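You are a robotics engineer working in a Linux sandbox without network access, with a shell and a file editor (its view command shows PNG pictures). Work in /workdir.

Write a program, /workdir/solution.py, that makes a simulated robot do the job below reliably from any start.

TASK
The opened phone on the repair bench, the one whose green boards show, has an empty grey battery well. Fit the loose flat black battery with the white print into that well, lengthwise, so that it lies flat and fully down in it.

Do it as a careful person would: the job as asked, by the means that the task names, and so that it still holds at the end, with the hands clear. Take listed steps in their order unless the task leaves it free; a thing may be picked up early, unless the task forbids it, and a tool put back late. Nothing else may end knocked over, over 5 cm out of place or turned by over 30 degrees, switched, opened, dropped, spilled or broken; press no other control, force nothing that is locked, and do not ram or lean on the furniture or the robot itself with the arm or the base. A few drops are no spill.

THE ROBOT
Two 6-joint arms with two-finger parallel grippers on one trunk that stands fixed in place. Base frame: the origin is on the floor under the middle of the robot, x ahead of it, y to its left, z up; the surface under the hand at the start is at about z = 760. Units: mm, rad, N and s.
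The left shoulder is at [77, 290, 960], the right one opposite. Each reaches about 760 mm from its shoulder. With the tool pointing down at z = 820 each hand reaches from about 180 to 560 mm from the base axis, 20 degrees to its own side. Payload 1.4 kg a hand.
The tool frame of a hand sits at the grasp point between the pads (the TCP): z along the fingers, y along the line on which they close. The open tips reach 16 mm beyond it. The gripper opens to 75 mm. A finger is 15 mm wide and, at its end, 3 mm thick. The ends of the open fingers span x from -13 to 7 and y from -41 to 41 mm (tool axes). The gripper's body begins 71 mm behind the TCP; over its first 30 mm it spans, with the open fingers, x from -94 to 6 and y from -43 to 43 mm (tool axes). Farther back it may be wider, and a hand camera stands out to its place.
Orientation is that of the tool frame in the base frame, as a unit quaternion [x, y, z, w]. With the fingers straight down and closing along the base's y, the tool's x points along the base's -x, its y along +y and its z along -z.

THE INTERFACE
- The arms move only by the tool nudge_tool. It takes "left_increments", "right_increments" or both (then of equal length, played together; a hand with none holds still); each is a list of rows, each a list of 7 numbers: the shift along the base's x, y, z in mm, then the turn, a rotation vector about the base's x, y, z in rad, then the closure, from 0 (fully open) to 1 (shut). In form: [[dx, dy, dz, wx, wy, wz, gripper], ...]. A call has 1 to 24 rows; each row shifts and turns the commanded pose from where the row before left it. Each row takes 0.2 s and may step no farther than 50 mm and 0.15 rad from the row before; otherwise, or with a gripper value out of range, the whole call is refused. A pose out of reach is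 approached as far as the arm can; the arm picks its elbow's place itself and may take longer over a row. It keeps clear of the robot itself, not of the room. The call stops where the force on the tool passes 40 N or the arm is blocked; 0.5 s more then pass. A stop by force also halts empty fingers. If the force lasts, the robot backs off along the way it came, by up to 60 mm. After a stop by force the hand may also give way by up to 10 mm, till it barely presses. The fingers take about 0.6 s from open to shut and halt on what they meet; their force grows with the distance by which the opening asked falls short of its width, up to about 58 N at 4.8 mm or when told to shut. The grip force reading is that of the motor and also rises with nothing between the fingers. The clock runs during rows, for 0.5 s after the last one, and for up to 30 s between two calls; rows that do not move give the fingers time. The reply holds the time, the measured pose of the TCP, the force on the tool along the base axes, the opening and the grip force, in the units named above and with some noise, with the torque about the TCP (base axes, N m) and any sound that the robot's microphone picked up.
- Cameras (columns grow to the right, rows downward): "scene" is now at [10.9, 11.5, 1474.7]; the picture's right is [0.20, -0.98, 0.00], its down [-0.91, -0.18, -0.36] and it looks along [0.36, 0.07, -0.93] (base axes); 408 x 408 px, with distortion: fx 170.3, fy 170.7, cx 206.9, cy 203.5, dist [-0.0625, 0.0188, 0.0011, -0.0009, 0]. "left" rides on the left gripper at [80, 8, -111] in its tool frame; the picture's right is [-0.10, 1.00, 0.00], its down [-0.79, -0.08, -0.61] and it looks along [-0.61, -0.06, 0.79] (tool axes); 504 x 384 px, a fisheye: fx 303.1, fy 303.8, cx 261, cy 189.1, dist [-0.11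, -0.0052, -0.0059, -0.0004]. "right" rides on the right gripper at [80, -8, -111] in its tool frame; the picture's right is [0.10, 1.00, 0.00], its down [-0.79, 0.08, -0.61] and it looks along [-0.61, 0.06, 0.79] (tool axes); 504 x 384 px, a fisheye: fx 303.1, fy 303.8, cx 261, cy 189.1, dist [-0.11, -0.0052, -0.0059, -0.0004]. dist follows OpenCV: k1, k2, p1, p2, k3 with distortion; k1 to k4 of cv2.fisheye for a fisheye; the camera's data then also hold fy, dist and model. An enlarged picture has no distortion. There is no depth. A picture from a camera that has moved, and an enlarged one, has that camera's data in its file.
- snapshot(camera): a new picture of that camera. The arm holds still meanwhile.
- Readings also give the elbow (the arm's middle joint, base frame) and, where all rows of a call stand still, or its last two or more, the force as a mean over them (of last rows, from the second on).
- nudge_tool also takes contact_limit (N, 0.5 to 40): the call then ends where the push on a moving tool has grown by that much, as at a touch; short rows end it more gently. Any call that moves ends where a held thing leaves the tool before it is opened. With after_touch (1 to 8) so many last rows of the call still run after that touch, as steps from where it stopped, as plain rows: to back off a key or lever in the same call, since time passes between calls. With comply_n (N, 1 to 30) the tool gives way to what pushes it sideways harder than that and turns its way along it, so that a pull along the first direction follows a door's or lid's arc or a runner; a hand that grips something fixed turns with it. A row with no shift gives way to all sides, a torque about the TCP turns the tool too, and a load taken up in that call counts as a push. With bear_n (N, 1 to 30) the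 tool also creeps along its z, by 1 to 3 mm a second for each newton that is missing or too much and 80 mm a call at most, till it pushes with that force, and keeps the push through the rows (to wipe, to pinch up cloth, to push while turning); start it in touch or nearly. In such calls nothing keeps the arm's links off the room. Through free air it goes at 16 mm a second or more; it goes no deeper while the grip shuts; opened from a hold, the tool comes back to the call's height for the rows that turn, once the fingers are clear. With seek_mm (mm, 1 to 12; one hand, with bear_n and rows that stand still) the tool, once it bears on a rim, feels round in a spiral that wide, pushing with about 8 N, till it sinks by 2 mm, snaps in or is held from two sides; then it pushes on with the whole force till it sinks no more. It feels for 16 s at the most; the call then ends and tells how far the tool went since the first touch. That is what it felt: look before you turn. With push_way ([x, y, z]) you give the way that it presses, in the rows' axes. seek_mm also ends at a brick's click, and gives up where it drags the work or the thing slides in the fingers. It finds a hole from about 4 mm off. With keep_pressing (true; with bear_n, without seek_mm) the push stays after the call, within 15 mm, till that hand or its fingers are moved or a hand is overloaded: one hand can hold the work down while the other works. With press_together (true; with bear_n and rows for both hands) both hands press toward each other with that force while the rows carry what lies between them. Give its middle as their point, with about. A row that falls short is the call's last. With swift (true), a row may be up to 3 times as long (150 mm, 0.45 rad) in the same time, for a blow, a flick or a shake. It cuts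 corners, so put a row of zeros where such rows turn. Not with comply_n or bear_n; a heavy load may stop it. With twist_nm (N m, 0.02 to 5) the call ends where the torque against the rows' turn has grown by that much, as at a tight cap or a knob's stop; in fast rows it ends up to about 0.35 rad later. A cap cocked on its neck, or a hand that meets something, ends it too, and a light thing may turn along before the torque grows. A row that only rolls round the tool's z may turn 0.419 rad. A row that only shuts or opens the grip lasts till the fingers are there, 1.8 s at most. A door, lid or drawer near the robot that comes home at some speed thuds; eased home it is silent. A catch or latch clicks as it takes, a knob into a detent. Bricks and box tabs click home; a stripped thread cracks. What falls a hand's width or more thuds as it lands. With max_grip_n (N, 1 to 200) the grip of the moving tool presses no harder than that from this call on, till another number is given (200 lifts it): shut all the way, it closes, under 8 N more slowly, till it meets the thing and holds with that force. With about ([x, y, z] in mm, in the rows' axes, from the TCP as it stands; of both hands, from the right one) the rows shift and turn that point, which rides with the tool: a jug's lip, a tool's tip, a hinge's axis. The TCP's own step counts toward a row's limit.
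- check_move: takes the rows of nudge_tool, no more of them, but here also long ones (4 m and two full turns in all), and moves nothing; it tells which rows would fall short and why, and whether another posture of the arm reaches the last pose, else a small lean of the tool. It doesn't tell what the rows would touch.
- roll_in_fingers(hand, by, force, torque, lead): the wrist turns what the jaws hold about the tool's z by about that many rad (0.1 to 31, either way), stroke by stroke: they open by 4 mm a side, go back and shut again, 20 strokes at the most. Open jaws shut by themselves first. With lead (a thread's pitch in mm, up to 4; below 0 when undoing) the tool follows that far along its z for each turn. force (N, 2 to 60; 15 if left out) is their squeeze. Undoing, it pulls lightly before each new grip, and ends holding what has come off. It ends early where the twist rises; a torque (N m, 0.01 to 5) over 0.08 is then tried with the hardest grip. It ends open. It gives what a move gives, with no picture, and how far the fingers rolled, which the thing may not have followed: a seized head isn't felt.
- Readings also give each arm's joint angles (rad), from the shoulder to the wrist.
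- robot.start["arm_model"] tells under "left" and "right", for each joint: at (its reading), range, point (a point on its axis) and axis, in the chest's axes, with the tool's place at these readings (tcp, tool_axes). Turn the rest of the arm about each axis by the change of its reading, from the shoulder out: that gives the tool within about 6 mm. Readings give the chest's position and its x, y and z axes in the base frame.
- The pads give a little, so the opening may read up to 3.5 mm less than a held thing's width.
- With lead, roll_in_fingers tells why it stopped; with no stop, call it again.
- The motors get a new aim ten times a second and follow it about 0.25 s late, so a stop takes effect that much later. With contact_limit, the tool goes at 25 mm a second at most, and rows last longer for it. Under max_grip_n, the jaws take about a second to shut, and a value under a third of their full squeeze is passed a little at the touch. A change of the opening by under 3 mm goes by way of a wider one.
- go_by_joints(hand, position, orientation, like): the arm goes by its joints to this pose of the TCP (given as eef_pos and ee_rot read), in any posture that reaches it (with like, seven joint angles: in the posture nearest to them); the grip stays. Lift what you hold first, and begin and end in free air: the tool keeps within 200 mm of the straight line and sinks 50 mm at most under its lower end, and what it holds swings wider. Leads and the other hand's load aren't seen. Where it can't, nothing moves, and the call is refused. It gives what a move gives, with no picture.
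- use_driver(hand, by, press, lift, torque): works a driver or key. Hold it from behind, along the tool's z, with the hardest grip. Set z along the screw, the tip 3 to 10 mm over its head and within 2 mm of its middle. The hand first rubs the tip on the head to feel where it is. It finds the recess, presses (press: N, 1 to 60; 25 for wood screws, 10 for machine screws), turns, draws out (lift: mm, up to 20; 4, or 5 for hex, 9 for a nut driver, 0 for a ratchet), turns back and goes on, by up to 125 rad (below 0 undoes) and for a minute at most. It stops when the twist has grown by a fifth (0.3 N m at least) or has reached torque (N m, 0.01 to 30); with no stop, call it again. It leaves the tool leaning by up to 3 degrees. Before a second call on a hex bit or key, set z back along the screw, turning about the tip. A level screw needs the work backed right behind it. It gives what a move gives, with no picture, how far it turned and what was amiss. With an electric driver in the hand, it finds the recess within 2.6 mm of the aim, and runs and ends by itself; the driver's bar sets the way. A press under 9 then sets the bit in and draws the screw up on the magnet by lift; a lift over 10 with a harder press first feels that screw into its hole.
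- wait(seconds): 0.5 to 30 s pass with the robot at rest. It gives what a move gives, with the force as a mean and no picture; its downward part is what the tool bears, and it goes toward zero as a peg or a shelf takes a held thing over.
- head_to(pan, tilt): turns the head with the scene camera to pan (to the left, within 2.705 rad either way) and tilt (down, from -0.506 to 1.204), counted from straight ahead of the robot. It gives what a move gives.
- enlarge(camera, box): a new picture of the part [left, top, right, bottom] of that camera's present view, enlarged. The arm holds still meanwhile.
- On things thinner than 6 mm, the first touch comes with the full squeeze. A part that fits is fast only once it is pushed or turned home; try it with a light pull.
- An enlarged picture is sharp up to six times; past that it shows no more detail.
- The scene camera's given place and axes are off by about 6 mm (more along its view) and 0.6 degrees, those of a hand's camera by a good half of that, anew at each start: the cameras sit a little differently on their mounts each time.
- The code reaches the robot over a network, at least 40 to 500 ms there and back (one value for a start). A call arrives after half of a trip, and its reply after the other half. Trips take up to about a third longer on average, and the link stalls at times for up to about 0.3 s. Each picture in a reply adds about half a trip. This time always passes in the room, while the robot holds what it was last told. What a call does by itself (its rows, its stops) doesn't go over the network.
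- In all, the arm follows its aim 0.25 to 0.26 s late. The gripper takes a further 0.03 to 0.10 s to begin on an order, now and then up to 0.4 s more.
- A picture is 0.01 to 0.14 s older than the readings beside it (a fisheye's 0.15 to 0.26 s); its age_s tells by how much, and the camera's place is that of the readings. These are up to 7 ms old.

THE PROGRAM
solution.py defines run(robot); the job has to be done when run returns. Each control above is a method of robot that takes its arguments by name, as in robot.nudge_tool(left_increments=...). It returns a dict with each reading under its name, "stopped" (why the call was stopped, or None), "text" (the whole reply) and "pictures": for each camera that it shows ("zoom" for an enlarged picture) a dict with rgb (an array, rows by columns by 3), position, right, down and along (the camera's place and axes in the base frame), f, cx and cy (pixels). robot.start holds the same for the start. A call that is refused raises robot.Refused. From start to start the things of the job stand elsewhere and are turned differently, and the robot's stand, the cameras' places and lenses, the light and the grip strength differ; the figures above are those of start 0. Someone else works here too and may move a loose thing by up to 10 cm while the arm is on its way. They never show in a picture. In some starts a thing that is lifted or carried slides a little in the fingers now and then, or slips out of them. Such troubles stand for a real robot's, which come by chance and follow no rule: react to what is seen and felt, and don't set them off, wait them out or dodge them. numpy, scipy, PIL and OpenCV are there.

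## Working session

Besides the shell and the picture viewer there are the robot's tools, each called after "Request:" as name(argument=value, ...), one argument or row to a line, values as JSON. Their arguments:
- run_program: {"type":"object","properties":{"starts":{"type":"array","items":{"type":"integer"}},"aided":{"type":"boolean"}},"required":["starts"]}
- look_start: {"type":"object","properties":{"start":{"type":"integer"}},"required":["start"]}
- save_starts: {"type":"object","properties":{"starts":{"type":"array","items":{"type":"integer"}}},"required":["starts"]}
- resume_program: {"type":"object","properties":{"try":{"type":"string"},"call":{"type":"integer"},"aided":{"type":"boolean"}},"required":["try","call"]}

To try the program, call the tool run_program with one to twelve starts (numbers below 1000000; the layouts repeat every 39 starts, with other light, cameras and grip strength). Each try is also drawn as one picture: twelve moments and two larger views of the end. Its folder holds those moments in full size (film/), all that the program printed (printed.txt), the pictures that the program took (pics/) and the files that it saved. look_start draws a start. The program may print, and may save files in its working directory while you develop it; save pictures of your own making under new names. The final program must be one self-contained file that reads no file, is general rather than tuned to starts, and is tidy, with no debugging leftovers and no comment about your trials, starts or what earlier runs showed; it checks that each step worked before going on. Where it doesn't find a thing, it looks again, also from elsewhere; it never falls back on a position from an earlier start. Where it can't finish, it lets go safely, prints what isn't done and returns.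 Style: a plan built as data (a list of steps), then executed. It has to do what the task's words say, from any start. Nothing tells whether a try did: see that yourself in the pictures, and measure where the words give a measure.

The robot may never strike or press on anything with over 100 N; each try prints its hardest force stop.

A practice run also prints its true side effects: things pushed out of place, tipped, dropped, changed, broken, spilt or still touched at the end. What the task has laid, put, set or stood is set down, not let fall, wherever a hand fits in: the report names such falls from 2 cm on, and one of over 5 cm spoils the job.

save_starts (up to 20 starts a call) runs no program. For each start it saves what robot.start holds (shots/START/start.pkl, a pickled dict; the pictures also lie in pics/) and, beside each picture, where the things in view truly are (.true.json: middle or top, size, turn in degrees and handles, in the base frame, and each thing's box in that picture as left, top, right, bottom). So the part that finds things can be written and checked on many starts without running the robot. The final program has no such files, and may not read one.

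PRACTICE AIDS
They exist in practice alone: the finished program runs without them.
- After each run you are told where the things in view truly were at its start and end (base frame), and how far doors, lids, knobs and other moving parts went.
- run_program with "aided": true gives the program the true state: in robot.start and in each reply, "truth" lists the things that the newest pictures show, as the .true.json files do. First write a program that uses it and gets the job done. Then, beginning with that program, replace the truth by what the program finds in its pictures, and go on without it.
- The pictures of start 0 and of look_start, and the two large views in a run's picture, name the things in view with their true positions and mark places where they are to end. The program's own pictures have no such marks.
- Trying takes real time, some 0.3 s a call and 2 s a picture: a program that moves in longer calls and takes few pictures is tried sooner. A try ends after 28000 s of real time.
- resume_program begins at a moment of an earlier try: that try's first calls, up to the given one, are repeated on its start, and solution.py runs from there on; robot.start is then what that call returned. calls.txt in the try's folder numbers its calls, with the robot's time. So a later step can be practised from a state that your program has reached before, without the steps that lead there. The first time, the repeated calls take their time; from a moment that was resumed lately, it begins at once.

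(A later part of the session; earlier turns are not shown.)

Request:
run_program(
  starts=[31,33,36,37,30],
  aided=true,
)

```text
start 31: the program ran to its end; ended at 102 s after 80 calls; force stops 0; side effects: none; picture: runs/020_start31/film.png
truly, at the start (base frame, mm): fitted battery middle [440.0, -106.0, 762.0], turned 81.0 degrees; phone battery well top [373.0, 65.0, 762.0], turned 135.0 degrees; opened phone middle [382.0, 57.0, 763.0], turned 135.0 degrees; steel parts dish middle [481.0, 163.0, 768.0], turned 135.0 degrees; flux tin lid middle [343.0, 315.0, 776.0], turned 135.0 degrees; flux tin middle [343.0, 315.0, 768.0], turned 135.0 degrees; nylon spudger middle [429.0, 316.0, 762.0], turned 137.0 degrees; straight tweezers leg middle [537.0, 208.0, 764.0], turned to -0.0 degrees (shut 0.0, open 2.0); straight tweezers middle [529.0, 216.0, 761.0], turned 133.0 degrees; SIM card tray middle [509.0, 296.0, 764.0], turned 136.0 degrees; opening pick middle [449.0, 363.0, 763.0], turned -175.0 degrees; yellow screen cloth middle [582.0, 70.0, 761.0]; SIM card tray middle [532.0, 307.0, 764.0], turned 138.0 degrees; speaker module middle [394.0, 415.0, 765.0], turned 125.0 degrees; opening pick middle [495.0, 367.0, 763.0], turned 135.0 degrees; SIM card tray middle [551.0, 321.0, 764.0], turned 124.0 degrees
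truly, at the end (base frame, mm): fitted battery middle [374.0, 63.0, 764.0], turned -44.0 degrees; phone battery well top [373.0, 63.0, 762.0], turned 136.0 degrees; glass dish middle [247.0, 445.0, 775.0], turned 135.0 degrees; flux tin lid middle [343.0, 315.0, 776.0], turned 135.0 degrees; flux tin middle [343.0, 315.0, 768.0], turned 135.0 degrees; suction cup middle [350.0, 487.0, 781.0], turned 165.0 degrees; speaker module middle [394.0, 415.0, 765.0], turned 125.0 degrees; camera module middle [421.0, 431.0, 765.0], turned 155.0 degrees; battery tester middle [159.0, 513.0, 767.0], turned 135.0 degrees; nylon spudger middle [429.0, 316.0, 762.0], turned 137.0 degrees; opening pick middle [449.0, 363.0, 763.0], turned -175.0 degrees; opening pick middle [495.0, 367.0, 763.0], turned 135.0 degrees; green bottle cap middle [493.0, 423.0, 766.0], turned 135.0 degrees; dark parts pot middle [368.0, 612.0, 778.0], turned 135.0 degrees; white cleaning brush middle [447.0, 571.0, 770.0], turned -117.0 degrees; white opening pick middle [505.0, 459.0, 763.0], turned 147.0 degrees
truly, parts that move: straight tweezers leg turns from 0 (shut) to 2 (open) degrees: -0 at the start, -0 to -0 on the way, -0 at the end
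102s Done: the battery lies flat in the well.

start 33: the program ran to its end; ended at 108 s after 68 calls; force stops 0; side effects: none; picture: runs/020_start33/film.png
truly, at the start (base frame, mm): fitted battery middle [465.0, -107.0, 762.0], turned -175.0 degrees; phone battery well top [373.0, 65.0, 762.0], turned 135.0 degrees; opened phone middle [382.0, 57.0, 763.0], turned 135.0 degrees; steel parts dish middle [481.0, 163.0, 768.0], turned 135.0 degrees; flux tin lid middle [343.0, 315.0, 776.0], turned 135.0 degrees; flux tin middle [343.0, 315.0, 768.0], turned 135.0 degrees; nylon spudger middle [429.0, 316.0, 762.0], turned 137.0 degrees; straight tweezers leg middle [537.0, 208.0, 764.0], turned to -0.0 degrees (shut 0.0, open 2.0); straight tweezers middle [529.0, 216.0, 761.0], turned 133.0 degrees; yellow screen cloth middle [582.0, 70.0, 761.0]; opening pick middle [449.0, 363.0, 763.0], turned -175.0 degrees; SIM card tray middle [532.0, 307.0, 764.0], turned 138.0 degrees; speaker module middle [394.0, 415.0, 765.0], turned 125.0 degrees; glass dish middle [247.0, 445.0, 775.0], turned 135.0 degrees; opening pick middle [495.0, 367.0, 763.0], turned 135.0 degrees; SIM card tray middle [551.0, 321.0, 764.0], turned 124.0 degrees
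truly, at the end (base frame, mm): fitted battery middle [371.0, 65.0, 764.0], turned -46.0 degrees; phone battery well top [372.0, 66.0, 762.0], turned 135.0 degrees; glass dish middle [247.0, 445.0, 775.0], turned 135.0 degrees; flux tin lid middle [343.0, 315.0, 776.0], turned 135.0 degrees; flux tin middle [343.0, 315.0, 768.0], turned 135.0 degrees; suction cup middle [350.0, 487.0, 781.0], turned 165.0 degrees; speaker module middle [394.0, 415.0, 765.0], turned 125.0 degrees; camera module middle [421.0, 431.0, 765.0], turned 155.0 degrees; battery tester middle [159.0, 513.0, 767.0], turned 135.0 degrees; nylon spudger middle [429.0, 316.0, 762.0], turned 137.0 degrees; opening pick middle [449.0, 363.0, 763.0], turned -175.0 degrees; battery test button middle [161.0, 559.0, 775.0], slid to -0.0 (shut 0.0, open 2.0); opening pick middle [495.0, 367.0, 763.0], turned 135.0 degrees; green bottle cap middle [493.0, 423.0, 766.0], turned 135.0 degrees; dark parts pot middle [368.0, 612.0, 778.0], turned 135.0 degrees; white cleaning brush middle [447.0, 571.0, 770.0], turned -117.0 degrees
truly, parts that move: straight tweezers leg turns from 0 (shut) to 2 (open) degrees: -0 at the start, -0 to -0 on the way, -0 at the end; battery test button slides from 0 (shut) to 2 (open) mm: -0 at the start, -0 to -0 on the way, -0 at the end
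108s Done: the battery lies flat in the well.

start 36: the program ran to its end; ended at 302 s after 223 calls; force stops 0; side effects: none; picture: runs/020_start36/film.png
truly, at the start (base frame, mm): fitted battery middle [441.0, -105.0, 762.0], turned 166.0 degrees; phone battery well top [338.0, 101.0, 762.0], turned 135.0 degrees; opened phone middle [346.0, 92.0, 763.0], turned 135.0 degrees; steel parts dish middle [445.0, 198.0, 768.0], turned 135.0 degrees; inner cover middle [559.0, -219.0, 761.0], turned 135.0 degrees; flux tin lid middle [308.0, 350.0, 776.0], turned 135.0 degrees; flux tin middle [308.0, 350.0, 768.0], turned 135.0 degrees; straight tweezers leg middle [501.0, 243.0, 764.0], turned to -0.0 degrees (shut 0.0, open 2.0); straight tweezers middle [494.0, 252.0, 761.0], turned 133.0 degrees; yellow screen cloth middle [547.0, 105.0, 761.0]; nylon spudger middle [394.0, 351.0, 762.0], turned 137.0 degrees; SIM card tray middle [474.0, 331.0, 764.0], turned 136.0 degrees; cracked screen glass middle [636.0, -35.0, 769.0], turned -134.0 degrees; cracked phone middle [636.0, -35.0, 764.0], turned -134.0 degrees; SIM card tray middle [496.0, 342.0, 764.0], turned 138.0 degrees; opening pick middle [414.0, 399.0, 763.0], turned -175.0 degrees
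truly, at the end (base frame, mm): fitted battery middle [337.0, 98.0, 764.0], turned 135.0 degrees; phone battery well top [338.0, 100.0, 762.0], turned 135.0 degrees; flux tin lid middle [308.0, 350.0, 776.0], turned 135.0 degrees; flux tin middle [308.0, 350.0, 768.0], turned 135.0 degrees; glass dish middle [212.0, 481.0, 775.0], turned 135.0 degrees; speaker module middle [359.0, 450.0, 765.0], turned 125.0 degrees; nylon spudger middle [394.0, 351.0, 762.0], turned 137.0 degrees; suction cup middle [315.0, 523.0, 781.0], turned 165.0 degrees; camera module middle [386.0, 466.0, 765.0], turned 155.0 degrees; opening pick middle [414.0, 399.0, 763.0], turned -175.0 degrees; opening pick middle [460.0, 402.0, 763.0], turned 135.0 degrees; green bottle cap middle [457.0, 458.0, 766.0], turned 135.0 degrees; SIM card tray middle [474.0, 331.0, 764.0], turned 136.0 degrees; battery tester middle [124.0, 548.0, 767.0], turned 135.0 degrees; peg jaw middle [492.0, 436.0, 767.0], turned to -0.0 degrees (shut 0.0, open 24.0); SIM card tray middle [496.0, 342.0, 764.0], turned 138.0 degrees
truly, parts that move: straight tweezers leg turns from 0 (shut) to 2 (open) degrees: -0 at the start, -0 to -0 on the way, -0 at the end; peg jaw turns from 0 (shut) to 24 (open) degrees: -0 at the start, -0 to -0 on the way, -0 at the end
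46s Could not carry the battery over the well: stopped in row 10 (right hand): the held thing left the tool.
92s Could not pick up the battery: stopped in row 5 (left hand): the held thing left the tool.
133s Could not pick up the battery: stopped in row 5 (left hand): the held thing left the tool.
264s Could not get the battery flat and fully down: pretend.
302s Done: the battery lies flat in the well.

start 37: the program ran to its end; ended at 120 s after 97 calls; force stops 0; side effects: none; picture: runs/020_start37/film.png
truly, at the start (base frame, mm): fitted battery middle [473.0, -46.0, 762.0], turned -158.0 degrees; phone battery well top [373.0, 65.0, 762.0], turned 135.0 degrees; flux tin lid middle [343.0, 315.0, 776.0], turned 135.0 degrees; steel parts dish middle [481.0, 163.0, 768.0], turned 135.0 degrees; opened phone middle [382.0, 57.0, 763.0], turned 135.0 degrees; flux tin middle [343.0, 315.0, 768.0], turned 135.0 degrees; nylon spudger middle [429.0, 316.0, 762.0], turned 137.0 degrees; straight tweezers leg middle [537.0, 208.0, 764.0], turned to -0.0 degrees (shut 0.0, open 2.0); straight tweezers middle [529.0, 216.0, 761.0], turned 133.0 degrees; SIM card tray middle [509.0, 296.0, 764.0], turned 136.0 degrees; opening pick middle [449.0, 363.0, 763.0], turned -175.0 degrees; SIM card tray middle [532.0, 307.0, 764.0], turned 138.0 degrees; opening pick middle [495.0, 367.0, 763.0], turned 135.0 degrees; speaker module middle [394.0, 415.0, 765.0], turned 125.0 degrees; SIM card tray middle [551.0, 321.0, 764.0], turned 124.0 degrees; yellow screen cloth middle [582.0, 70.0, 761.0]
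truly, at the end (base frame, mm): fitted battery middle [374.0, 63.0, 764.0], turned 136.0 degrees; phone battery well top [374.0, 65.0, 762.0], turned 135.0 degrees; glass dish middle [247.0, 445.0, 775.0], turned 135.0 degrees; flux tin lid middle [343.0, 315.0, 776.0], turned 135.0 degrees; flux tin middle [343.0, 315.0, 768.0], turned 135.0 degrees; suction cup middle [350.0, 487.0, 781.0], turned 165.0 degrees; speaker module middle [394.0, 415.0, 765.0], turned 125.0 degrees; battery tester middle [159.0, 513.0, 767.0], turned 135.0 degrees; camera module middle [421.0, 431.0, 765.0], turned 155.0 degrees; nylon spudger middle [429.0, 316.0, 762.0], turned 137.0 degrees; opening pick middle [449.0, 363.0, 763.0], turned -175.0 degrees; opening pick middle [495.0, 367.0, 763.0], turned 135.0 degrees; green bottle cap middle [493.0, 423.0, 766.0], turned 135.0 degrees; dark parts pot middle [368.0, 612.0, 778.0], turned 135.0 degrees; white cleaning brush middle [447.0, 571.0, 770.0], turned -117.0 degrees; white opening pick middle [505.0, 459.0, 763.0], turned 147.0 degrees
truly, parts that move: straight tweezers leg turns from 0 (shut) to 2 (open) degrees: -0 at the start, -0 to -0 on the way, -0 at the end; battery test button slides from 0 (shut) to 2 (open) mm: -0 at the start, -0 to -0 on the way, -0 at the end
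120s Done: the battery lies flat in the well.

start 30: the program ran to its end; ended at 116 s after 73 calls; force stops 0; side effects: none; picture: runs/020_start30/film.png
truly, at the start (base frame, mm): fitted battery middle [518.0, -104.0, 762.0], turned -14.0 degrees; phone battery well top [409.0, 30.0, 762.0], turned 135.0 degrees; opened phone middle [417.0, 21.0, 763.0], turned 135.0 degrees; flux tin lid middle [378.0, 279.0, 776.0], turned 135.0 degrees; flux tin middle [378.0, 279.0, 768.0], turned 135.0 degrees; steel parts dish middle [516.0, 127.0, 768.0], turned 135.0 degrees; nylon spudger middle [465.0, 281.0, 762.0], turned 137.0 degrees; straight tweezers leg middle [572.0, 173.0, 764.0], turned to -0.0 degrees (shut 0.0, open 2.0); straight tweezers middle [564.0, 181.0, 761.0], turned 133.0 degrees; SIM card tray middle [544.0, 260.0, 764.0], turned 136.0 degrees; opening pick middle [484.0, 328.0, 763.0], turned -175.0 degrees; speaker module middle [429.0, 380.0, 765.0], turned 125.0 degrees; SIM card tray middle [567.0, 271.0, 764.0], turned 138.0 degrees; glass dish middle [283.0, 410.0, 775.0], turned 135.0 degrees; opening pick middle [531.0, 332.0, 763.0], turned 135.0 degrees; yellow screen cloth middle [618.0, 34.0, 761.0]
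truly, at the end (base frame, mm): fitted battery middle [408.0, 30.0, 764.0], turned 134.0 degrees; phone battery well top [408.0, 30.0, 762.0], turned 135.0 degrees; glass dish middle [283.0, 410.0, 775.0], turned 135.0 degrees; battery tester middle [194.0, 477.0, 767.0], turned 135.0 degrees; flux tin lid middle [378.0, 279.0, 776.0], turned 135.0 degrees; suction cup middle [385.0, 452.0, 781.0], turned 165.0 degrees; flux tin middle [378.0, 279.0, 768.0], turned 135.0 degrees; battery test button middle [197.0, 523.0, 775.0], slid to -0.0 (shut 0.0, open 2.0); speaker module middle [429.0, 380.0, 765.0], turned 125.0 degrees; camera module middle [457.0, 395.0, 765.0], turned 155.0 degrees; nylon spudger middle [465.0, 281.0, 762.0], turned 137.0 degrees; opening pick middle [484.0, 328.0, 763.0], turned -175.0 degrees; dark parts pot middle [404.0, 576.0, 778.0], turned 135.0 degrees; solder reel middle [71.0, 537.0, 772.0], turned 135.0 degrees; blue flux brush middle [449.0, 558.0, 766.0], turned 140.0 degrees; white cleaning brush middle [483.0, 536.0, 770.0], turned -117.0 degrees
truly, parts that move: straight tweezers leg turns from 0 (shut) to 2 (open) degrees: -0 at the start, -0 to -0 on the way, -0 at the end; battery test button slides from 0 (shut) to 2 (open) mm: -0 at the start, -0 to -0 on the way, -0 at the end
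116s Done: the battery lies flat in the well.
```

```bash
cd /workdir && ./build.sh && wc solution.py && cat build.sh && cat src/a_geometry.py
```

```text
 1208  6416 55328 solution.py
#!/bin/sh
cd /workdir && cat src/a_geometry.py src/b_vision.py src/c_hand.py src/d_job.py "$@" > solution.py && python -m py_compile solution.py
"""Fit the loose battery into the empty well of the opened phone.

The arms are soft and their readings are off, so every fine move is worked out from a
hand camera's picture, as the pose of one thing against another. The battery is gripped
across its width and tipped so that its far end goes into the well first. It is slid up
to the well's end wall, which squares it, and is then let down flat.

Poses are 4 x 4 matrices in the base frame, in mm. A hand's pose is that of the point
midway between its fingertips: x away from its camera, y across the jaws, z up the fingers.
"""
import copy
from collections import Counter

import cv2
import numpy as np
from numpy.linalg import inv, norm
from scipy.ndimage import gaussian_filter1d, map_coordinates
from scipy.optimize import least_squares
from scipy.spatial.transform import Rotation

BENCH_Z = 760.0

# The battery, from the middle of its printed face; x runs along it.
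LENGTH, WIDTH, THICK = 85.0, 63.0, 3.3

# The phone, from the bench under the middle of its well; x runs toward the small board.
WELL_LENGTH = 87.4
FLOOR_Z, BOARD_Z, CAN_Z, BRIM_Z = 1.9, 5.3, 5.55, 6.1
PHONE_OUTLINE = (-91.5, 66.6, -37.75, 37.75)
SHIELD_CANS = [(48.05, 58.25, -8.15, 8.1), (-78.6, -56.25, -8.2, 24.1)]

# The gripper.
FULL_OPENING = 75.0
TCP_TO_TIPS = np.array([[-1.0, 0, 0, 3], [0, 1, 0, 0], [0, 0, -1, 16], [0, 0, 0, 1]])
TIP_CORNER_X, TIP_THICK = -3.2, 4.4


class Trouble(Exception):
    """A step did not do what it should."""


# ---------------------------------------------------------------- geometry

def frame(x=0.0, y=0.0, z=0.0, yaw=0.0, pitch=0.0, roll=0.0):
    """A pose; angles in degrees. A positive pitch takes the x axis down."""
    pose = np.eye(4)
    pose[:3, :3] = Rotation.from_euler("ZYX", [yaw, pitch, roll], degrees=True).as_matrix()
    pose[:3, 3] = x, y, z
    return pose


def numbers(pose):
    """The arguments of frame() that give this pose."""
    return np.r_[pose[:3, 3], Rotation.from_matrix(pose[:3, :3]).as_euler("ZYX", degrees=True)]


def apply(pose, points):
    return np.asarray(points, float) @ pose[:3, :3].T + pose[:3, 3]


def step_between(start, end):
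    """The shift and the rotation vector, in base axes, from one pose to another."""
    turn = Rotation.from_matrix(end[:3, :3] @ start[:3, :3].T).as_rotvec()
    return np.r_[end[:3, 3] - start[:3, 3], turn]


def stepped(pose, step):
    moved = np.eye(4)
    moved[:3, :3] = cv2.Rodrigues(np.array(step[3:], float))[0] @ pose[:3, :3]
    moved[:3, 3] = pose[:3, 3] + step[:3]
    return moved


def raised(pose, height):
    return frame(z=height) @ pose


def wrapped(degrees):
    return (degrees + 180.0) % 360.0 - 180.0


def yaw_of(pose):
    return numbers(pose)[3]


def level(pose, z):
    return frame(*pose[:2, 3], z, yaw_of(pose))


def facing(pose, yaw):
    """The pose, or the same turned end for end, whichever points nearer to a yaw."""
    return pose @ frame(yaw=180) if abs(wrapped(yaw_of(pose) - yaw)) > 90 else pose


def apart(first, second):
    return norm(first[:2, 3] - second[:2, 3])


def lean_of(pose):
    return np.degrees(np.arccos(np.clip(pose[2, 2], -1, 1)))


def corners(x0, x1, y0, y1, z=0.0):
    return np.array([(x0, y0, z), (x1, y0, z), (x1, y1, z), (x0, y1, z)], float)


def around(pose, half_x, half_y):
    return apply(pose, corners(-half_x, half_x, -half_y, half_y))
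```

```bash
cd /workdir && cat src/b_vision.py
```

```text
# ---------------------------------------------------------------- pictures

class View:
    """A picture with its camera's pose and lens."""

    def __init__(self, picture):
        self.rgb = np.asarray(picture["rgb"], np.float32)
        self.camera = np.eye(4)
        self.camera[:3, :3] = Rotation.from_matrix(
            np.array([picture[k] for k in ("right", "down", "along")]).T).as_matrix()
        self.camera[:3, 3] = picture["position"]
        self.focal = picture["f"]
        self.centre = np.array([picture["cx"], picture["cy"]])
        self.model, self.distortion = picture.get("model"), picture.get("dist")

    def project(self, points):
        local = (points - self.camera[:3, 3]) @ self.camera[:3, :3]
        if self.distortion is None:
            return local[..., :2] / np.maximum(local[..., 2:], 1.0) * self.focal + self.centre
        aside = norm(local[..., :2], axis=-1, keepdims=True) + 1e-9
        angle = np.minimum(np.arctan2(aside, local[..., 2:]), 1.15)
        radius, terms = (angle, self.distortion) if self.model == "fisheye" else (np.tan(angle), self.distortion[:2])
        radius = radius * np.polyval([*terms[::-1], 1], radius ** 2) + (angle >= 1.15)
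        return local[..., :2] / aside * radius * self.focal + self.centre

    def box_round(self, points):
        """The part of the picture that holds the points: left, top, right and bottom."""
        pixels, size = self.project(points), np.array(self.rgb.shape[1::-1])
        low = np.clip(pixels.min(0), 0, size - 40)
        return [int(v) for v in (*low, *np.clip(pixels.max(0), low + 40, size))]

    def pixels_per_mm(self, pose):
        return self.focal / norm(pose[:3, 3] - self.camera[:3, 3])

    def eye_in(self, pose):
        return apply(inv(pose), self.camera[:3, 3])

    def without(self, solids):
        """The same view, blank where the given convex solids (sets of points) show."""
        view = copy.copy(self)
        view.rgb = self.rgb.copy()
        for solid in solids:
            cv2.fillConvexPoly(view.rgb, cv2.convexHull(self.project(solid).astype(np.int32)), (np.nan,) * 3)
        return view

    def plan(self, pose, half_x, half_y, grain):
        """The xy plane of a pose as seen from straight above: x in columns, y in rows."""
        columns, rows = (grain * np.arange(-round(h / grain), round(h / grain) + 1) for h in (half_x, half_y))
        x, y = np.meshgrid(columns, rows)
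        pixels = self.project(apply(pose, np.stack([x, y, 0 * x], -1))).astype(np.float32)
        blur = 0.4 * grain * self.pixels_per_mm(pose)
        rgb = np.nan_to_num(self.rgb)
        rgb = cv2.GaussianBlur(rgb, (0, 0), blur) if blur > 0.6 else rgb
        return cv2.remap(rgb, pixels[..., 0], pixels[..., 1], cv2.INTER_LINEAR)


def refined(pose, misfit, scatter):
    """The nearby pose with the least misfit (pixels); what the picture leaves open stays."""
    scale = np.array([1, 1, 1, 0.01, 0.01, 0.01])
    stay = scatter * np.array([0.01, 0.01, 0.05, 0.05, 0.05, 0.01])
    solved = least_squares(lambda v: np.r_[misfit(stepped(pose, v * scale)), v * stay], np.zeros(6),
                           loss="cauchy", f_scale=scatter, max_nfev=30)
    return stepped(pose, solved.x * scale)


# ---------------------------------------------------------------- coarse search

def looks(plan):
    """How far each pixel is bare bench, green board or something light, each from 0 to 1."""
    red, green, blue = np.moveaxis(plan, -1, 0)
    unit = np.percentile(np.r_[(blue - red)[blue > red + 40], 40], 60)
    bench = np.clip(((blue - red) / unit - 0.22) / 0.25, 0, 1)
    return {
        "bench": bench,
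        "green": np.clip((green - np.maximum(red, blue - 8)) / (0.07 * unit), 0, 1) * (red < 0.8 * green) * (1 - bench),
        "light": np.clip((np.minimum(red, blue) / unit - 0.3) / 0.5, 0, 1) * (1 - bench),
    }


def turned(image, yaw):
    middle = (image.shape[0] - 1) / 2
    return cv2.warpAffine(image, cv2.getRotationMatrix2D((middle, middle), -yaw, 1), image.shape[::-1])


def zone_scorer(plan, zones, grain):
    """Scores places for a thing given as zones: (look, weight, rectangle, hole in it or None)."""
    maps = looks(plan)
    half = int(max(np.hypot(*np.abs(np.reshape(z[2], (2, 2))).max(1)) for z in zones) / grain) + 2
    x, y = np.meshgrid(*[grain * np.arange(-half, half + 1)] * 2)

    def cover(x0, x1, y0, y1):
        return (np.clip(np.minimum(x - x0, x1 - x) / grain + 0.5, 0, 1)
                * np.clip(np.minimum(y - y0, y1 - y) / grain + 0.5, 0, 1))

    kernels = {}
    for look, weight, rectangle, hole in zones:
        area = cover(*rectangle) - (cover(*hole) if hole else 0)
        kernels[look] = kernels.get(look, 0) + (weight * area / area.sum()).astype(np.float32)
    padded = {look: np.pad(maps[look].astype(np.float32), half) for look in kernels}
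    return lambda yaw: sum(cv2.matchTemplate(padded[look], turned(kernel, yaw), cv2.TM_CCORR)
                           for look, kernel in kernels.items())


def best_place(scorer, plane, radius, grain, turn=180):
    """The best score, and its pose, within a radius and a turn (degrees) of a plane's pose."""
    def best_at(yaw):
        scores = scorer(yaw)
        x, y = np.meshgrid(*[grain * (np.arange(n) - (n - 1) / 2) for n in scores.shape[::-1]])
        peak = np.argmax(np.where(np.hypot(x, y) <= radius, scores, -np.inf))
        return float(scores.flat[peak]), x.flat[peak], y.flat[peak], yaw

    rough = max(best_at(yaw) for yaw in range(-turn, turn, 6))
    score, x, y, yaw = max(best_at(rough[3] + change) for change in np.arange(-3, 3.1, 1.5))
    return score, plane @ frame(x, y, yaw=yaw)


def grown(rectangle, margin):
    return tuple(np.add(rectangle, [-margin, margin, -margin, margin]))


BATTERY_OUTLINE = (-LENGTH / 2, LENGTH / 2, -WIDTH / 2, WIDTH / 2)
BATTERY_ZONES = [
    ("bench", -1.0, BATTERY_OUTLINE, None),
    ("bench", 0.8, grown(BATTERY_OUTLINE, 7), grown(BATTERY_OUTLINE, 1)),
    ("light", -0.5, BATTERY_OUTLINE, None),
    ("green", -1.0, BATTERY_OUTLINE, None),
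    ("light", 0.5, (14, 37, -26, -11), None),       # the white label
]
PHONE_ZONES = [
    ("bench", -1.0, PHONE_OUTLINE, None),
    ("bench", 0.6, grown(PHONE_OUTLINE, 8), grown(PHONE_OUTLINE, 1)),
    ("green", 0.3, (-86, -45, -22, 32), SHIELD_CANS[1]),
    ("green", 0.3, (45, 62, -31, 31), SHIELD_CANS[0]),
    ("green", -0.6, (-40, 40, -30, 30), None),
    ("light", 0.3, SHIELD_CANS[0], None),
    ("light", 0.3, SHIELD_CANS[1], None),
]


def search_zones(view, zones, plane, radius, turn=180):
    grain = 2.0
    plan = view.plan(plane, radius + 110, radius + 110, grain)
    return best_place(zone_scorer(plan, zones, grain), plane, radius, grain, turn)


class FreeBench:
    """How far each place is from anything but bare bench, with the battery left out."""

    GRAIN, HALF = 3.0, 420.0

    def __init__(self, view, plane, battery):
        self.plane = plane
        plan = cv2.GaussianBlur(view.plan(plane, self.HALF, self.HALF, self.GRAIN), (0, 0), 0.8)
        usual = np.median(plan[looks(plan)["bench"] > 0.9], axis=0)
        brightness = plan.sum(-1, keepdims=True) / usual.sum()
        bare = (norm(plan - brightness * usual, axis=-1) < 0.12 * norm(usual)) & (brightness[..., 0] > 0.55)
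        bare = bare.astype(np.uint8)
        footprint = self.cells(around(battery, LENGTH / 2 + 9, WIDTH / 2 + 9))
        cv2.fillConvexPoly(bare, np.round(footprint).astype(np.int32), 1)
        self.distances = self.GRAIN * cv2.distanceTransform(bare, cv2.DIST_L2, 5)

    def cells(self, points):
        return (apply(inv(self.plane), points)[..., :2] + self.HALF) / self.GRAIN

    def at(self, points):
        return map_coordinates(self.distances, self.cells(np.atleast_2d(points))[:, ::-1].T, order=1)


# ---------------------------------------------------------------- fine poses from edges

BLUE, GREEN, LIGHT = np.array([[-1, 0, 1], [-3, 3, 0], [0.6, 0.3, 0.1]], np.float32)


def sides(rectangle, inset, spacing):
    """For each side of a rectangle: points along it (at z = 0) and its outward direction."""
    points = corners(*rectangle)
    for start, end in zip(points, np.roll(points, -1, 0)):
        length = norm(end - start)
        along = (end - start) / length
        stations = np.linspace(inset, length - inset, max(4, int(length / spacing)))
        yield start + stations[:, None] * along, np.array([along[1], -along[0], 0])


def outline_edges(rectangle, low, high, inset, eye):
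    """A block's outline against the bench: a side that faces the eye ends at its foot."""
    for points, outward in sides(rectangle, inset, 4.0):
        faces_eye = (eye - points[0]) @ outward > 0
        yield points + [0, 0, low if faces_eye else high], outward, BLUE


def battery_edges(eye, fine):
    return list(outline_edges(BATTERY_OUTLINE, 0.4 - THICK, -0.4, 4, eye))


def phone_edges(eye, fine):
    """The long sides, the far end and the boards' brinks; then the shield cans or, to begin with, the near end."""
    outline = list(outline_edges(PHONE_OUTLINE, 0.3, BRIM_Z, 13, eye))
    near = 1 if eye[0] > 0 else -1
    brinks = [(np.array([(end * WELL_LENGTH / 2, y, BOARD_Z) for y in np.linspace(-20, 28, 14)]),
               np.array([end, 0, 0]), GREEN) for end in (near, -near)]
    edges = [outline[0], outline[2], outline[2 + near], brinks[0]]
    if not fine:
        return [*edges, outline[2 - near]]
    cans = [(points + [0, 0, CAN_Z], -outward, LIGHT) for can in SHIELD_CANS for points, outward in sides(can, 1.5, 1.3)]
    return [*edges, brinks[1], *cans]


def edge_points(view, pose, edges, span):
    """Rows of model point, nearest clear edge pixel, normal and edge number; and how many points show."""
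    found, showing = [], 0
    for number, (points, bright_way, colour) in enumerate(edges):
        pixels = view.project(apply(pose, points))
        along = (pixels[-1] - pixels[0]) / (norm(pixels[-1] - pixels[0]) + 1e-9)
        normal = np.array([-along[1], along[0]])
        normal *= np.sign((view.project(apply(pose, points[0] + bright_way)) - pixels[0]) @ normal)
        offsets = np.arange(-span, span + 0.1, 0.25)
        probes = (pixels[:, None] + offsets[:, None] * normal).astype(np.float32)
        profile = sum(cv2.remap(view.rgb, probes + np.float32(k * along), None, cv2.INTER_LINEAR,
                                borderValue=(np.nan,) * 3) for k in (-1, 0, 1)) @ colour / 3
        slope = 4 * gaussian_filter1d(profile, 3, axis=1, order=1, mode="nearest")
        showing += np.isfinite(slope[:, len(offsets) // 2]).sum()
        for point, pixel, row in zip(points, pixels, slope):
            k = int(np.argmax(np.nan_to_num(row)))
            if 0 < k < len(row) - 1 and np.isfinite(row[k - 1:k + 2]).all() and row[k] > 5:
                between = 0.5 * (row[k - 1] - row[k + 1]) / (row[k - 1] - 2 * row[k] + row[k + 1] - 1e-9)
                found.append(np.r_[point, pixel + (offsets[k] + 0.25 * between) * normal, normal, number])
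    return np.array(found).reshape(-1, 8), showing


def fit_edges(view, model, pose):
    """Draws a model's edges onto the picture's.

    Gives the pose, the share of each edge that fits, and the share of all that shows that fits.
    """
    for span_mm in (8, 5, 3.5, 2.5, 1.5, 0.8):
        edges = model(view.eye_in(pose), span_mm < 3)
        span = max(2.5, span_mm * view.pixels_per_mm(pose))
        found, showing = edge_points(view, pose, edges, span)
        if len(found) < 15:
            return pose, np.zeros(len(model(view.eye_in(pose), True))), 0.0

        def misfit(trial):
            return np.sum((view.project(apply(trial, found[:, :3])) - found[:, 3:5]) * found[:, 5:7], 1)

        pose = refined(pose, misfit, span / 6)
    close = np.abs(misfit(pose)) < max(0.8, 0.35 * view.pixels_per_mm(pose))
    counts = np.bincount(found[close, 7].astype(int), minlength=len(edges))
    return pose, counts / [len(points) for points, _, _ in edges], close.sum() / max(showing, len(found))


def fit_phone(view, guess):
    """The phone's pose near a guess, or None."""
    fits = []
    for x, yaw in ((0, 0), (0, 5), (0, -5), (6, 0), (-6, 0), (6, 5), (6, -5), (-6, 5), (-6, -5)):
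        pose, shares, share = fit_edges(view, phone_edges, guess @ frame(x, yaw=yaw))
        long_sides, can_sides = shares[:2].sum(), shares[-8:].sum()
        if share > 0.7 and long_sides > 0.25 and can_sides > 1.8 and lean_of(pose) < 15:
            if share > 0.88:
                return pose
            fits.append((share, pose))
    return max(fits, key=lambda fit: fit[0])[1] if fits else None


# ---------------------------------------------------------------- the battery's print

class Print:
    """The battery's printed face as first seen. It shows the battery's pose on any background."""

    GRAIN, PATCH = 0.25, 22

    def __init__(self, view, pose):
        self.face = self.detail(view.plan(pose, LENGTH / 2 - 1.5, WIDTH / 2 - 1.5, self.GRAIN), 10)
        self.small = self.detail(view.plan(pose, LENGTH / 2 - 2, WIDTH / 2 - 2, 1.0), 7)
        across, down = (cv2.Sobel(cv2.GaussianBlur(self.face, (0, 0), 1.5), -1, *d) for d in ((1, 0), (0, 1)))
        self.spots, p = [], self.PATCH
        for row in range(p, self.face.shape[0] - p, p):
            for column in range(p, self.face.shape[1] - p, p):
                slopes = np.stack([g[row - p:row + p + 1, column - p:column + p + 1].ravel() for g in (across, down)])
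                self.spots.append((np.linalg.eigvalsh(slopes @ slopes.T)[0], row, column))
        strongest = max(self.spots)[0]
        self.spots = [(row, column) for strength, row, column in self.spots if strength > 0.03 * strongest]

    @staticmethod
    def detail(plan, width):
        grey = plan @ LIGHT
        return cv2.GaussianBlur(grey, (0, 0), 0.9) - cv2.GaussianBlur(grey, (0, 0), width)

    def search(self, view, plane, radius):
        plan = self.detail(view.plan(plane, radius + 52, radius + 52, 1.0), 7)
        rows, columns = ((105 - n) // 2 for n in self.small.shape)
        pattern = np.pad(self.small - self.small.mean(), ((rows,), (columns,)))
        inside = np.pad(np.ones_like(self.small), ((rows,), (columns,)))

        def scorer(yaw):
            power = cv2.matchTemplate(plan ** 2, turned(inside, yaw), cv2.TM_CCORR)
            match = cv2.matchTemplate(plan, turned(pattern, yaw), cv2.TM_CCORR)
            return match / (norm(pattern) * np.sqrt(np.maximum(power, 25 * self.small.size)))

        return best_place(scorer, plane, radius, 1.0)

    def find(self, view, guess, radius=25):
        """The battery's pose within a radius of a guess, or None."""
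        pose = self.track(view, guess)
        return self.track(view, self.search(view, guess, radius)[1]) if pose is None else pose

    def track(self, view, pose):
        """The battery's pose within a few mm of a guess, or None."""
        p, middle = self.PATCH, (np.array(self.face.shape[::-1]) - 1) / 2
        for reach in (24, 8, 4):
            plan = self.detail(view.plan(pose, *((middle + reach) * self.GRAIN), self.GRAIN), 10)
            points, seen = [], []
            for row, column in self.spots:
                scores = cv2.matchTemplate(plan[row - p:row + p + 1 + 2 * reach, column - p:column + p + 1 + 2 * reach],
                                           self.face[row - p:row + p + 1, column - p:column + p + 1],
                                           cv2.TM_CCOEFF_NORMED)
                _, best, _, (x, y) = cv2.minMaxLoc(scores)
                if best > 0.55 and 0 < min(x, y) and max(x, y) < 2 * reach:
                    between = [0.5 * (a - c) / (a - 2 * b + c - 1e-9)
                               for a, b, c in (scores[y, x - 1:x + 2], scores[y - 1:y + 2, x])]
                    points.append(np.r_[([column, row] - middle) * self.GRAIN, 0])
                    seen.append(points[-1] + np.r_[(np.array([x, y]) + between - reach) * self.GRAIN, 0])
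            if len(points) < 12:
                return None
            pixels = view.project(apply(pose, seen))

            def misfit(trial):
                return (view.project(apply(trial, points)) - pixels).ravel()

            pose = refined(pose, misfit, reach / 12)
        close = norm(misfit(pose).reshape(-1, 2), axis=1) < max(0.6, 0.25 * view.pixels_per_mm(pose))
        return pose if close.sum() >= max(12, 0.3 * len(self.spots)) else None


# ---------------------------------------------------------------- the fingertips

def fingertip_ray(view, tip):
    """The direction in which the camera sees a fingertip expected at a pose, or None."""
    grain, half = 0.1, 11.0
    toward = (view.camera[:3, 3] - tip[:3, 3]) / norm(view.camera[:3, 3] - tip[:3, 3])
    down = np.cross(tip[:3, 1], toward)
    down /= norm(down)
    window = np.eye(4)
    window[:3] = np.c_[np.cross(toward, down), down, -toward, tip[:3, 3]]
    blue = view.plan(window, half, half, grain)[..., 2]
    dark, bright = np.percentile(blue, [4, 60])
    if bright < 1.7 * dark + 10:
        return None
    _, parts = cv2.connectedComponents((blue < (dark + bright) / 2).astype(np.uint8))
    rows, columns = np.nonzero(parts == np.argmax(np.bincount(parts[-1], parts[-1] > 0)))
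    top = rows.min()
    if top < 10 or top > 190 or not 30 < np.ptp(columns[rows < top + 25]) < 62:
        return None
    point = apply(window, [columns[rows < top + 4].mean() * grain - half, top * grain - half, 0])
    return (point - view.camera[:3, 3]) / norm(point - view.camera[:3, 3])
```

```bash
cd /workdir && cat src/c_hand.py
```

```text
# ---------------------------------------------------------------- the arms

class Arm:
    """One arm's joints, as the robot describes them."""

    def __init__(self, start, side):
        model = start["arm_model"][side]
        chest = np.eye(4)
        chest[:3] = np.c_[np.transpose(start["chest axes"]), start["chest position"]]
        limits = np.array(model["range"])
        self.used = limits[:, 1] > limits[:, 0]
        self.home = np.array(model["at"])[self.used]
        self.low, self.high = limits[self.used].T
        self.points = apply(chest, model["point"])[self.used]
        axes = np.array(model["axis"])[self.used] @ chest[:3, :3].T
        self.axes = axes / norm(axes, axis=1)[:, None]
        tool = np.eye(4)
        tool[:3] = np.c_[Rotation.from_matrix(np.transpose(model["tool_axes"])).as_matrix(), model["tcp"]]
        self.tips = chest @ tool @ TCP_TO_TIPS
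        upper, fore = np.diff(self.points[1:4], axis=0)
        self.span = norm(upper) + norm(fore)
        self.straight = self.home[2] - np.arccos(upper @ fore / norm(upper) / norm(fore))
        self.low[2] = self.straight + 0.12

    def forward(self, joints):
        """The fingertips' pose, and how it changes with each joint."""
        chain, points, axes = np.eye(4), [], []
        for point, axis, turn in zip(self.points, self.axes, joints - self.home):
            points.append(apply(chain, point))
            axes.append(chain[:3, :3] @ axis)
            link = stepped(np.eye(4), np.r_[0, 0, 0, axis * turn])
            link[:3, 3] = point - link[:3, :3] @ point
            chain = chain @ link
        pose = chain @ self.tips
        return pose, np.c_[np.cross(axes, pose[:3, 3] - np.array(points)), axes].T

    def solve(self, goal, joints):
        """The joints that come nearest to a pose, and by how many mm they miss it."""
        weights = np.array([1, 1, 1, 150, 150, 150])
        for _ in range(40):
            pose, jacobian = self.forward(joints)
            miss = weights * step_between(pose, goal)
            if norm(miss) < 0.02:
                break
            slopes = weights[:, None] * jacobian
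            free = np.ones(6)
            for _ in range(2):
                change = np.linalg.solve((slopes * free).T @ (slopes * free) + 20 * np.eye(6), free * (miss @ slopes))
                free = free * ~((joints <= self.low) & (change < 0) | (joints >= self.high) & (change > 0))
            joints = np.clip(joints + change / max(1.0, np.abs(change).max() / 0.4), self.low, self.high)
        return joints, norm(miss)

    def bearing(self, pose):
        """The direction, in degrees, in which a pose lies from the arm's foot."""
        x, y = pose[:2, 3] - self.points[0, :2]
        return np.degrees(np.arctan2(y, x))

    def twist(self, pose):
        return wrapped(numbers(pose)[3] - self.bearing(pose))

    def room(self, pose):
        """About how many mm lie between a pose and the end of the arm's range."""
        if abs(self.twist(pose)) > 135:
            return -100.0
        seed = self.home.copy()
        seed[0] += np.radians(self.bearing(pose) - self.bearing(self.tips)) * self.axes[0, 2]
        seed[5] += np.radians(self.twist(pose) - self.twist(self.tips)) * self.axes[5, 2]
        joints, miss = self.solve(pose, np.clip(seed, self.low, self.high))
        if miss > 0.5:
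            return -miss
        stretch = self.span * (1 - np.cos((joints[2] - self.straight) / 2))
        return min(stretch, 150 * np.minimum(joints - self.low, self.high - joints)[[0, 1, 3, 4, 5]].min())

    def way(self, start, goal, stride):
        """Poses on the straight way to a goal, turning the way that the wrist allows."""
        swing = wrapped(self.bearing(goal) - self.bearing(start)) + self.twist(goal) - self.twist(start)
        shift = goal[:3, 3] - start[:3, 3]
        lean = step_between(start, frame(yaw=-swing) @ goal)[3:]
        count = int(max(norm(shift) / stride, (abs(np.radians(swing)) + norm(lean)) / 0.11)) + 1
        return [stepped(stepped(start, np.r_[0, 0, 0, share * lean]), share * np.r_[shift, 0, 0, np.radians(swing)])
                for share in np.arange(1, count + 1) / count]


class Hand:
    """Moves one hand and looks through its camera.

    Each joint rests behind its order, by its friction, on the side that it came from. The
    hand learns these lags as it goes and sends each order that far ahead.
    """

    def __init__(self, robot, side):
        self.robot, self.side = robot, side
        self.arm = Arm(robot.start, side)
        self.read(robot.start)
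        self.order = self.pose
        self.closure = 0.0
        self.lag_up = 1e-3 * np.array([4.0, 10, 5, 5, 4, 6])
        self.lag_down = -self.lag_up
        self.lens = View(robot.start["pictures"][side])
        self.mount = inv(self.pose) @ self.lens.camera
        self.calibrated, self.tip_rays = False, {}

    def read(self, reply):
        tool = np.eye(4)
        tool[:3] = np.c_[Rotation.from_quat(reply[self.side + "_ee_rot"]).as_matrix(), reply[self.side + "_eef_pos"]]
        self.pose = tool @ TCP_TO_TIPS
        self.joints = self.arm.solve(self.pose, np.array(reply[self.side + "_joint angles"])[self.arm.used])[0]
        self.opening = reply[self.side + "_width"]

    def send(self, orders, **options):
        """Runs through ordered poses; False if they were not all in reach."""
        rows = []
        for order in orders:
            step = step_between(self.order @ inv(TCP_TO_TIPS), order @ inv(TCP_TO_TIPS))
            parts = int(max(norm(step[:3]) / 48, norm(step[3:]) / 0.145)) + 1
            rows += [[*map(float, step / parts), float(self.closure)]] * parts
            self.order = order
        for first in range(0, len(rows), 24):
            self.order, wanted = self.pose, self.order
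            reply = self.robot.nudge_tool(**{self.side + "_increments": rows[first:first + 24]}, **options)
            self.read(reply)
            if reply["stopped"] or "out of reach" in reply["text"]:
                self.order = self.pose
                if "out of reach" in reply["text"]:
                    return False
                raise Trouble(reply["stopped"].split(";")[0])
            self.order = wanted
        return True

    def move(self, *goals, stride=25.0, free=True):
        """Goes through the goals in straight lines. `free` says that it touches nothing."""
        start = joints = self.joints
        lag = self.arm.solve(self.order, joints)[0] - joints
        pose, orders, last_change = self.pose, [], np.zeros(6)
        for goal in goals:
            before = joints
            for pose in self.arm.way(pose, goal, stride):
                onward = self.arm.solve(pose, joints)[0]
                lag = np.clip(lag + 3 * (onward - joints), self.lag_down, self.lag_up)
                joints = onward
                orders.append(self.arm.forward(np.clip(joints + lag, self.arm.low - 0.02, self.arm.high - 0.003))[0])
            last_change = joints - before
        done = self.send(orders + orders[-1:])
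        if done and free:
            seen = np.clip(joints + lag - self.joints, -0.03, 0.03)
            steady = (np.abs(self.joints - start) > 0.008) & (stride <= 12)
            up = steady & (last_change > 0) & (lag == self.lag_up)
            down = steady & (last_change < 0) & (lag == self.lag_down)
            self.lag_up = np.where(up, np.maximum(0.5 * (self.lag_up + seen), 0), self.lag_up)
            self.lag_down = np.where(down, np.minimum(0.5 * (self.lag_down + seen), 0), self.lag_down)
        return done

    def travel(self, goal):
        """A long move through free air."""
        if not self.move(goal):
            self.move(goal)

    def rise(self, height):
        self.move(raised(self.pose, height), stride=10, free=False)

    def push(self, axes, shift, turn=0.0):
        """Shifts and turns the order itself, in a pose's axes: against a thing, this adds to the push."""
        start, step = self.order, np.r_[axes[:3, :3] @ shift, axes[:3, 2] * np.radians(turn)]
        count = int(norm(shift) / 3) + 2
        self.send([stepped(start, step * k / count) for k in range(1, count + 1)])

    def set_jaws(self, opening, rows=2, **options):
        self.closure = float(np.clip(1 - opening / FULL_OPENING, 0, 1))
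        self.send([self.order] * rows, **options)

    def settle(self):
        """A picture is older than its readings, so the arm has to be at rest for it."""
        for _ in range(6):
            before = self.pose
            self.read(self.robot.wait(seconds=0.5))
            if norm(step_between(before, self.pose)[:3]) < 1.0:
                return

    def look(self, points=None):
        """An enlarged view of the points, or else the whole view."""
        self.settle()
        self.lens.camera = self.pose @ self.mount
        if points is None:
            view = View(self.robot.snapshot(camera=self.side)["pictures"][self.side])
        else:
            view = View(self.robot.enlarge(camera=self.side, box=self.lens.box_round(points))["pictures"]["zoom"])
        view.camera = self.lens.camera
        return view

    def fingers(self):
        """Each finger as a convex solid, a little too large."""
        taper = np.r_[corners(-5, 6, -1.5, 6, -1.5), corners(-7, 40, -1.5, 24, 55)] + [0, self.opening / 2, 0]
        return [apply(self.pose, taper * [1, side, 1]) for side in (-1, 1)]

    def calibrate(self):
        """Finds where the camera truly sits, once it has seen both open fingertips against the bench."""
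        tips = {side: frame(TIP_CORNER_X, side * (self.opening + TIP_THICK) / 2) for side in (-1, 1)}
        view = self.look(around(self.pose, 14, FULL_OPENING / 2 + 14))
        for side, tip in tips.items():
            ray = fingertip_ray(view, self.pose @ tip)
            if ray is not None:
                self.tip_rays[side] = ray @ self.pose[:3, :3]
        if len(self.tip_rays) == 2:
            across = {side: np.eye(3) - np.outer(ray, ray) for side, ray in self.tip_rays.items()}
            eye = np.linalg.solve(sum(across.values()), sum(across[side] @ tips[side][:3, 3] for side in tips))
            gap = max(norm(across[side] @ (tips[side][:3, 3] - eye)) for side in tips)
            if gap < 0.8 and norm(eye - self.mount[:3, 3]) < 11:
                self.mount[:3, 3], self.calibrated = eye, True

    def hover(self, pose):
        """Goes to a pose over the bench. The first time, it moves about there till it is calibrated."""
        outward = frame(yaw=self.arm.bearing(pose))
        for x, y in ((-45, 0), (-45, 45), (-45, -45), (0, 0), (-90, 0), (-90, 70), (-90, -70)):
            if not self.calibrated:
                self.travel(frame(*apply(outward, [x, y, 0])) @ pose)
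                self.calibrate()
        if not self.calibrated:
            raise Trouble("the fingertips do not show against the bench")
        self.travel(pose)
```

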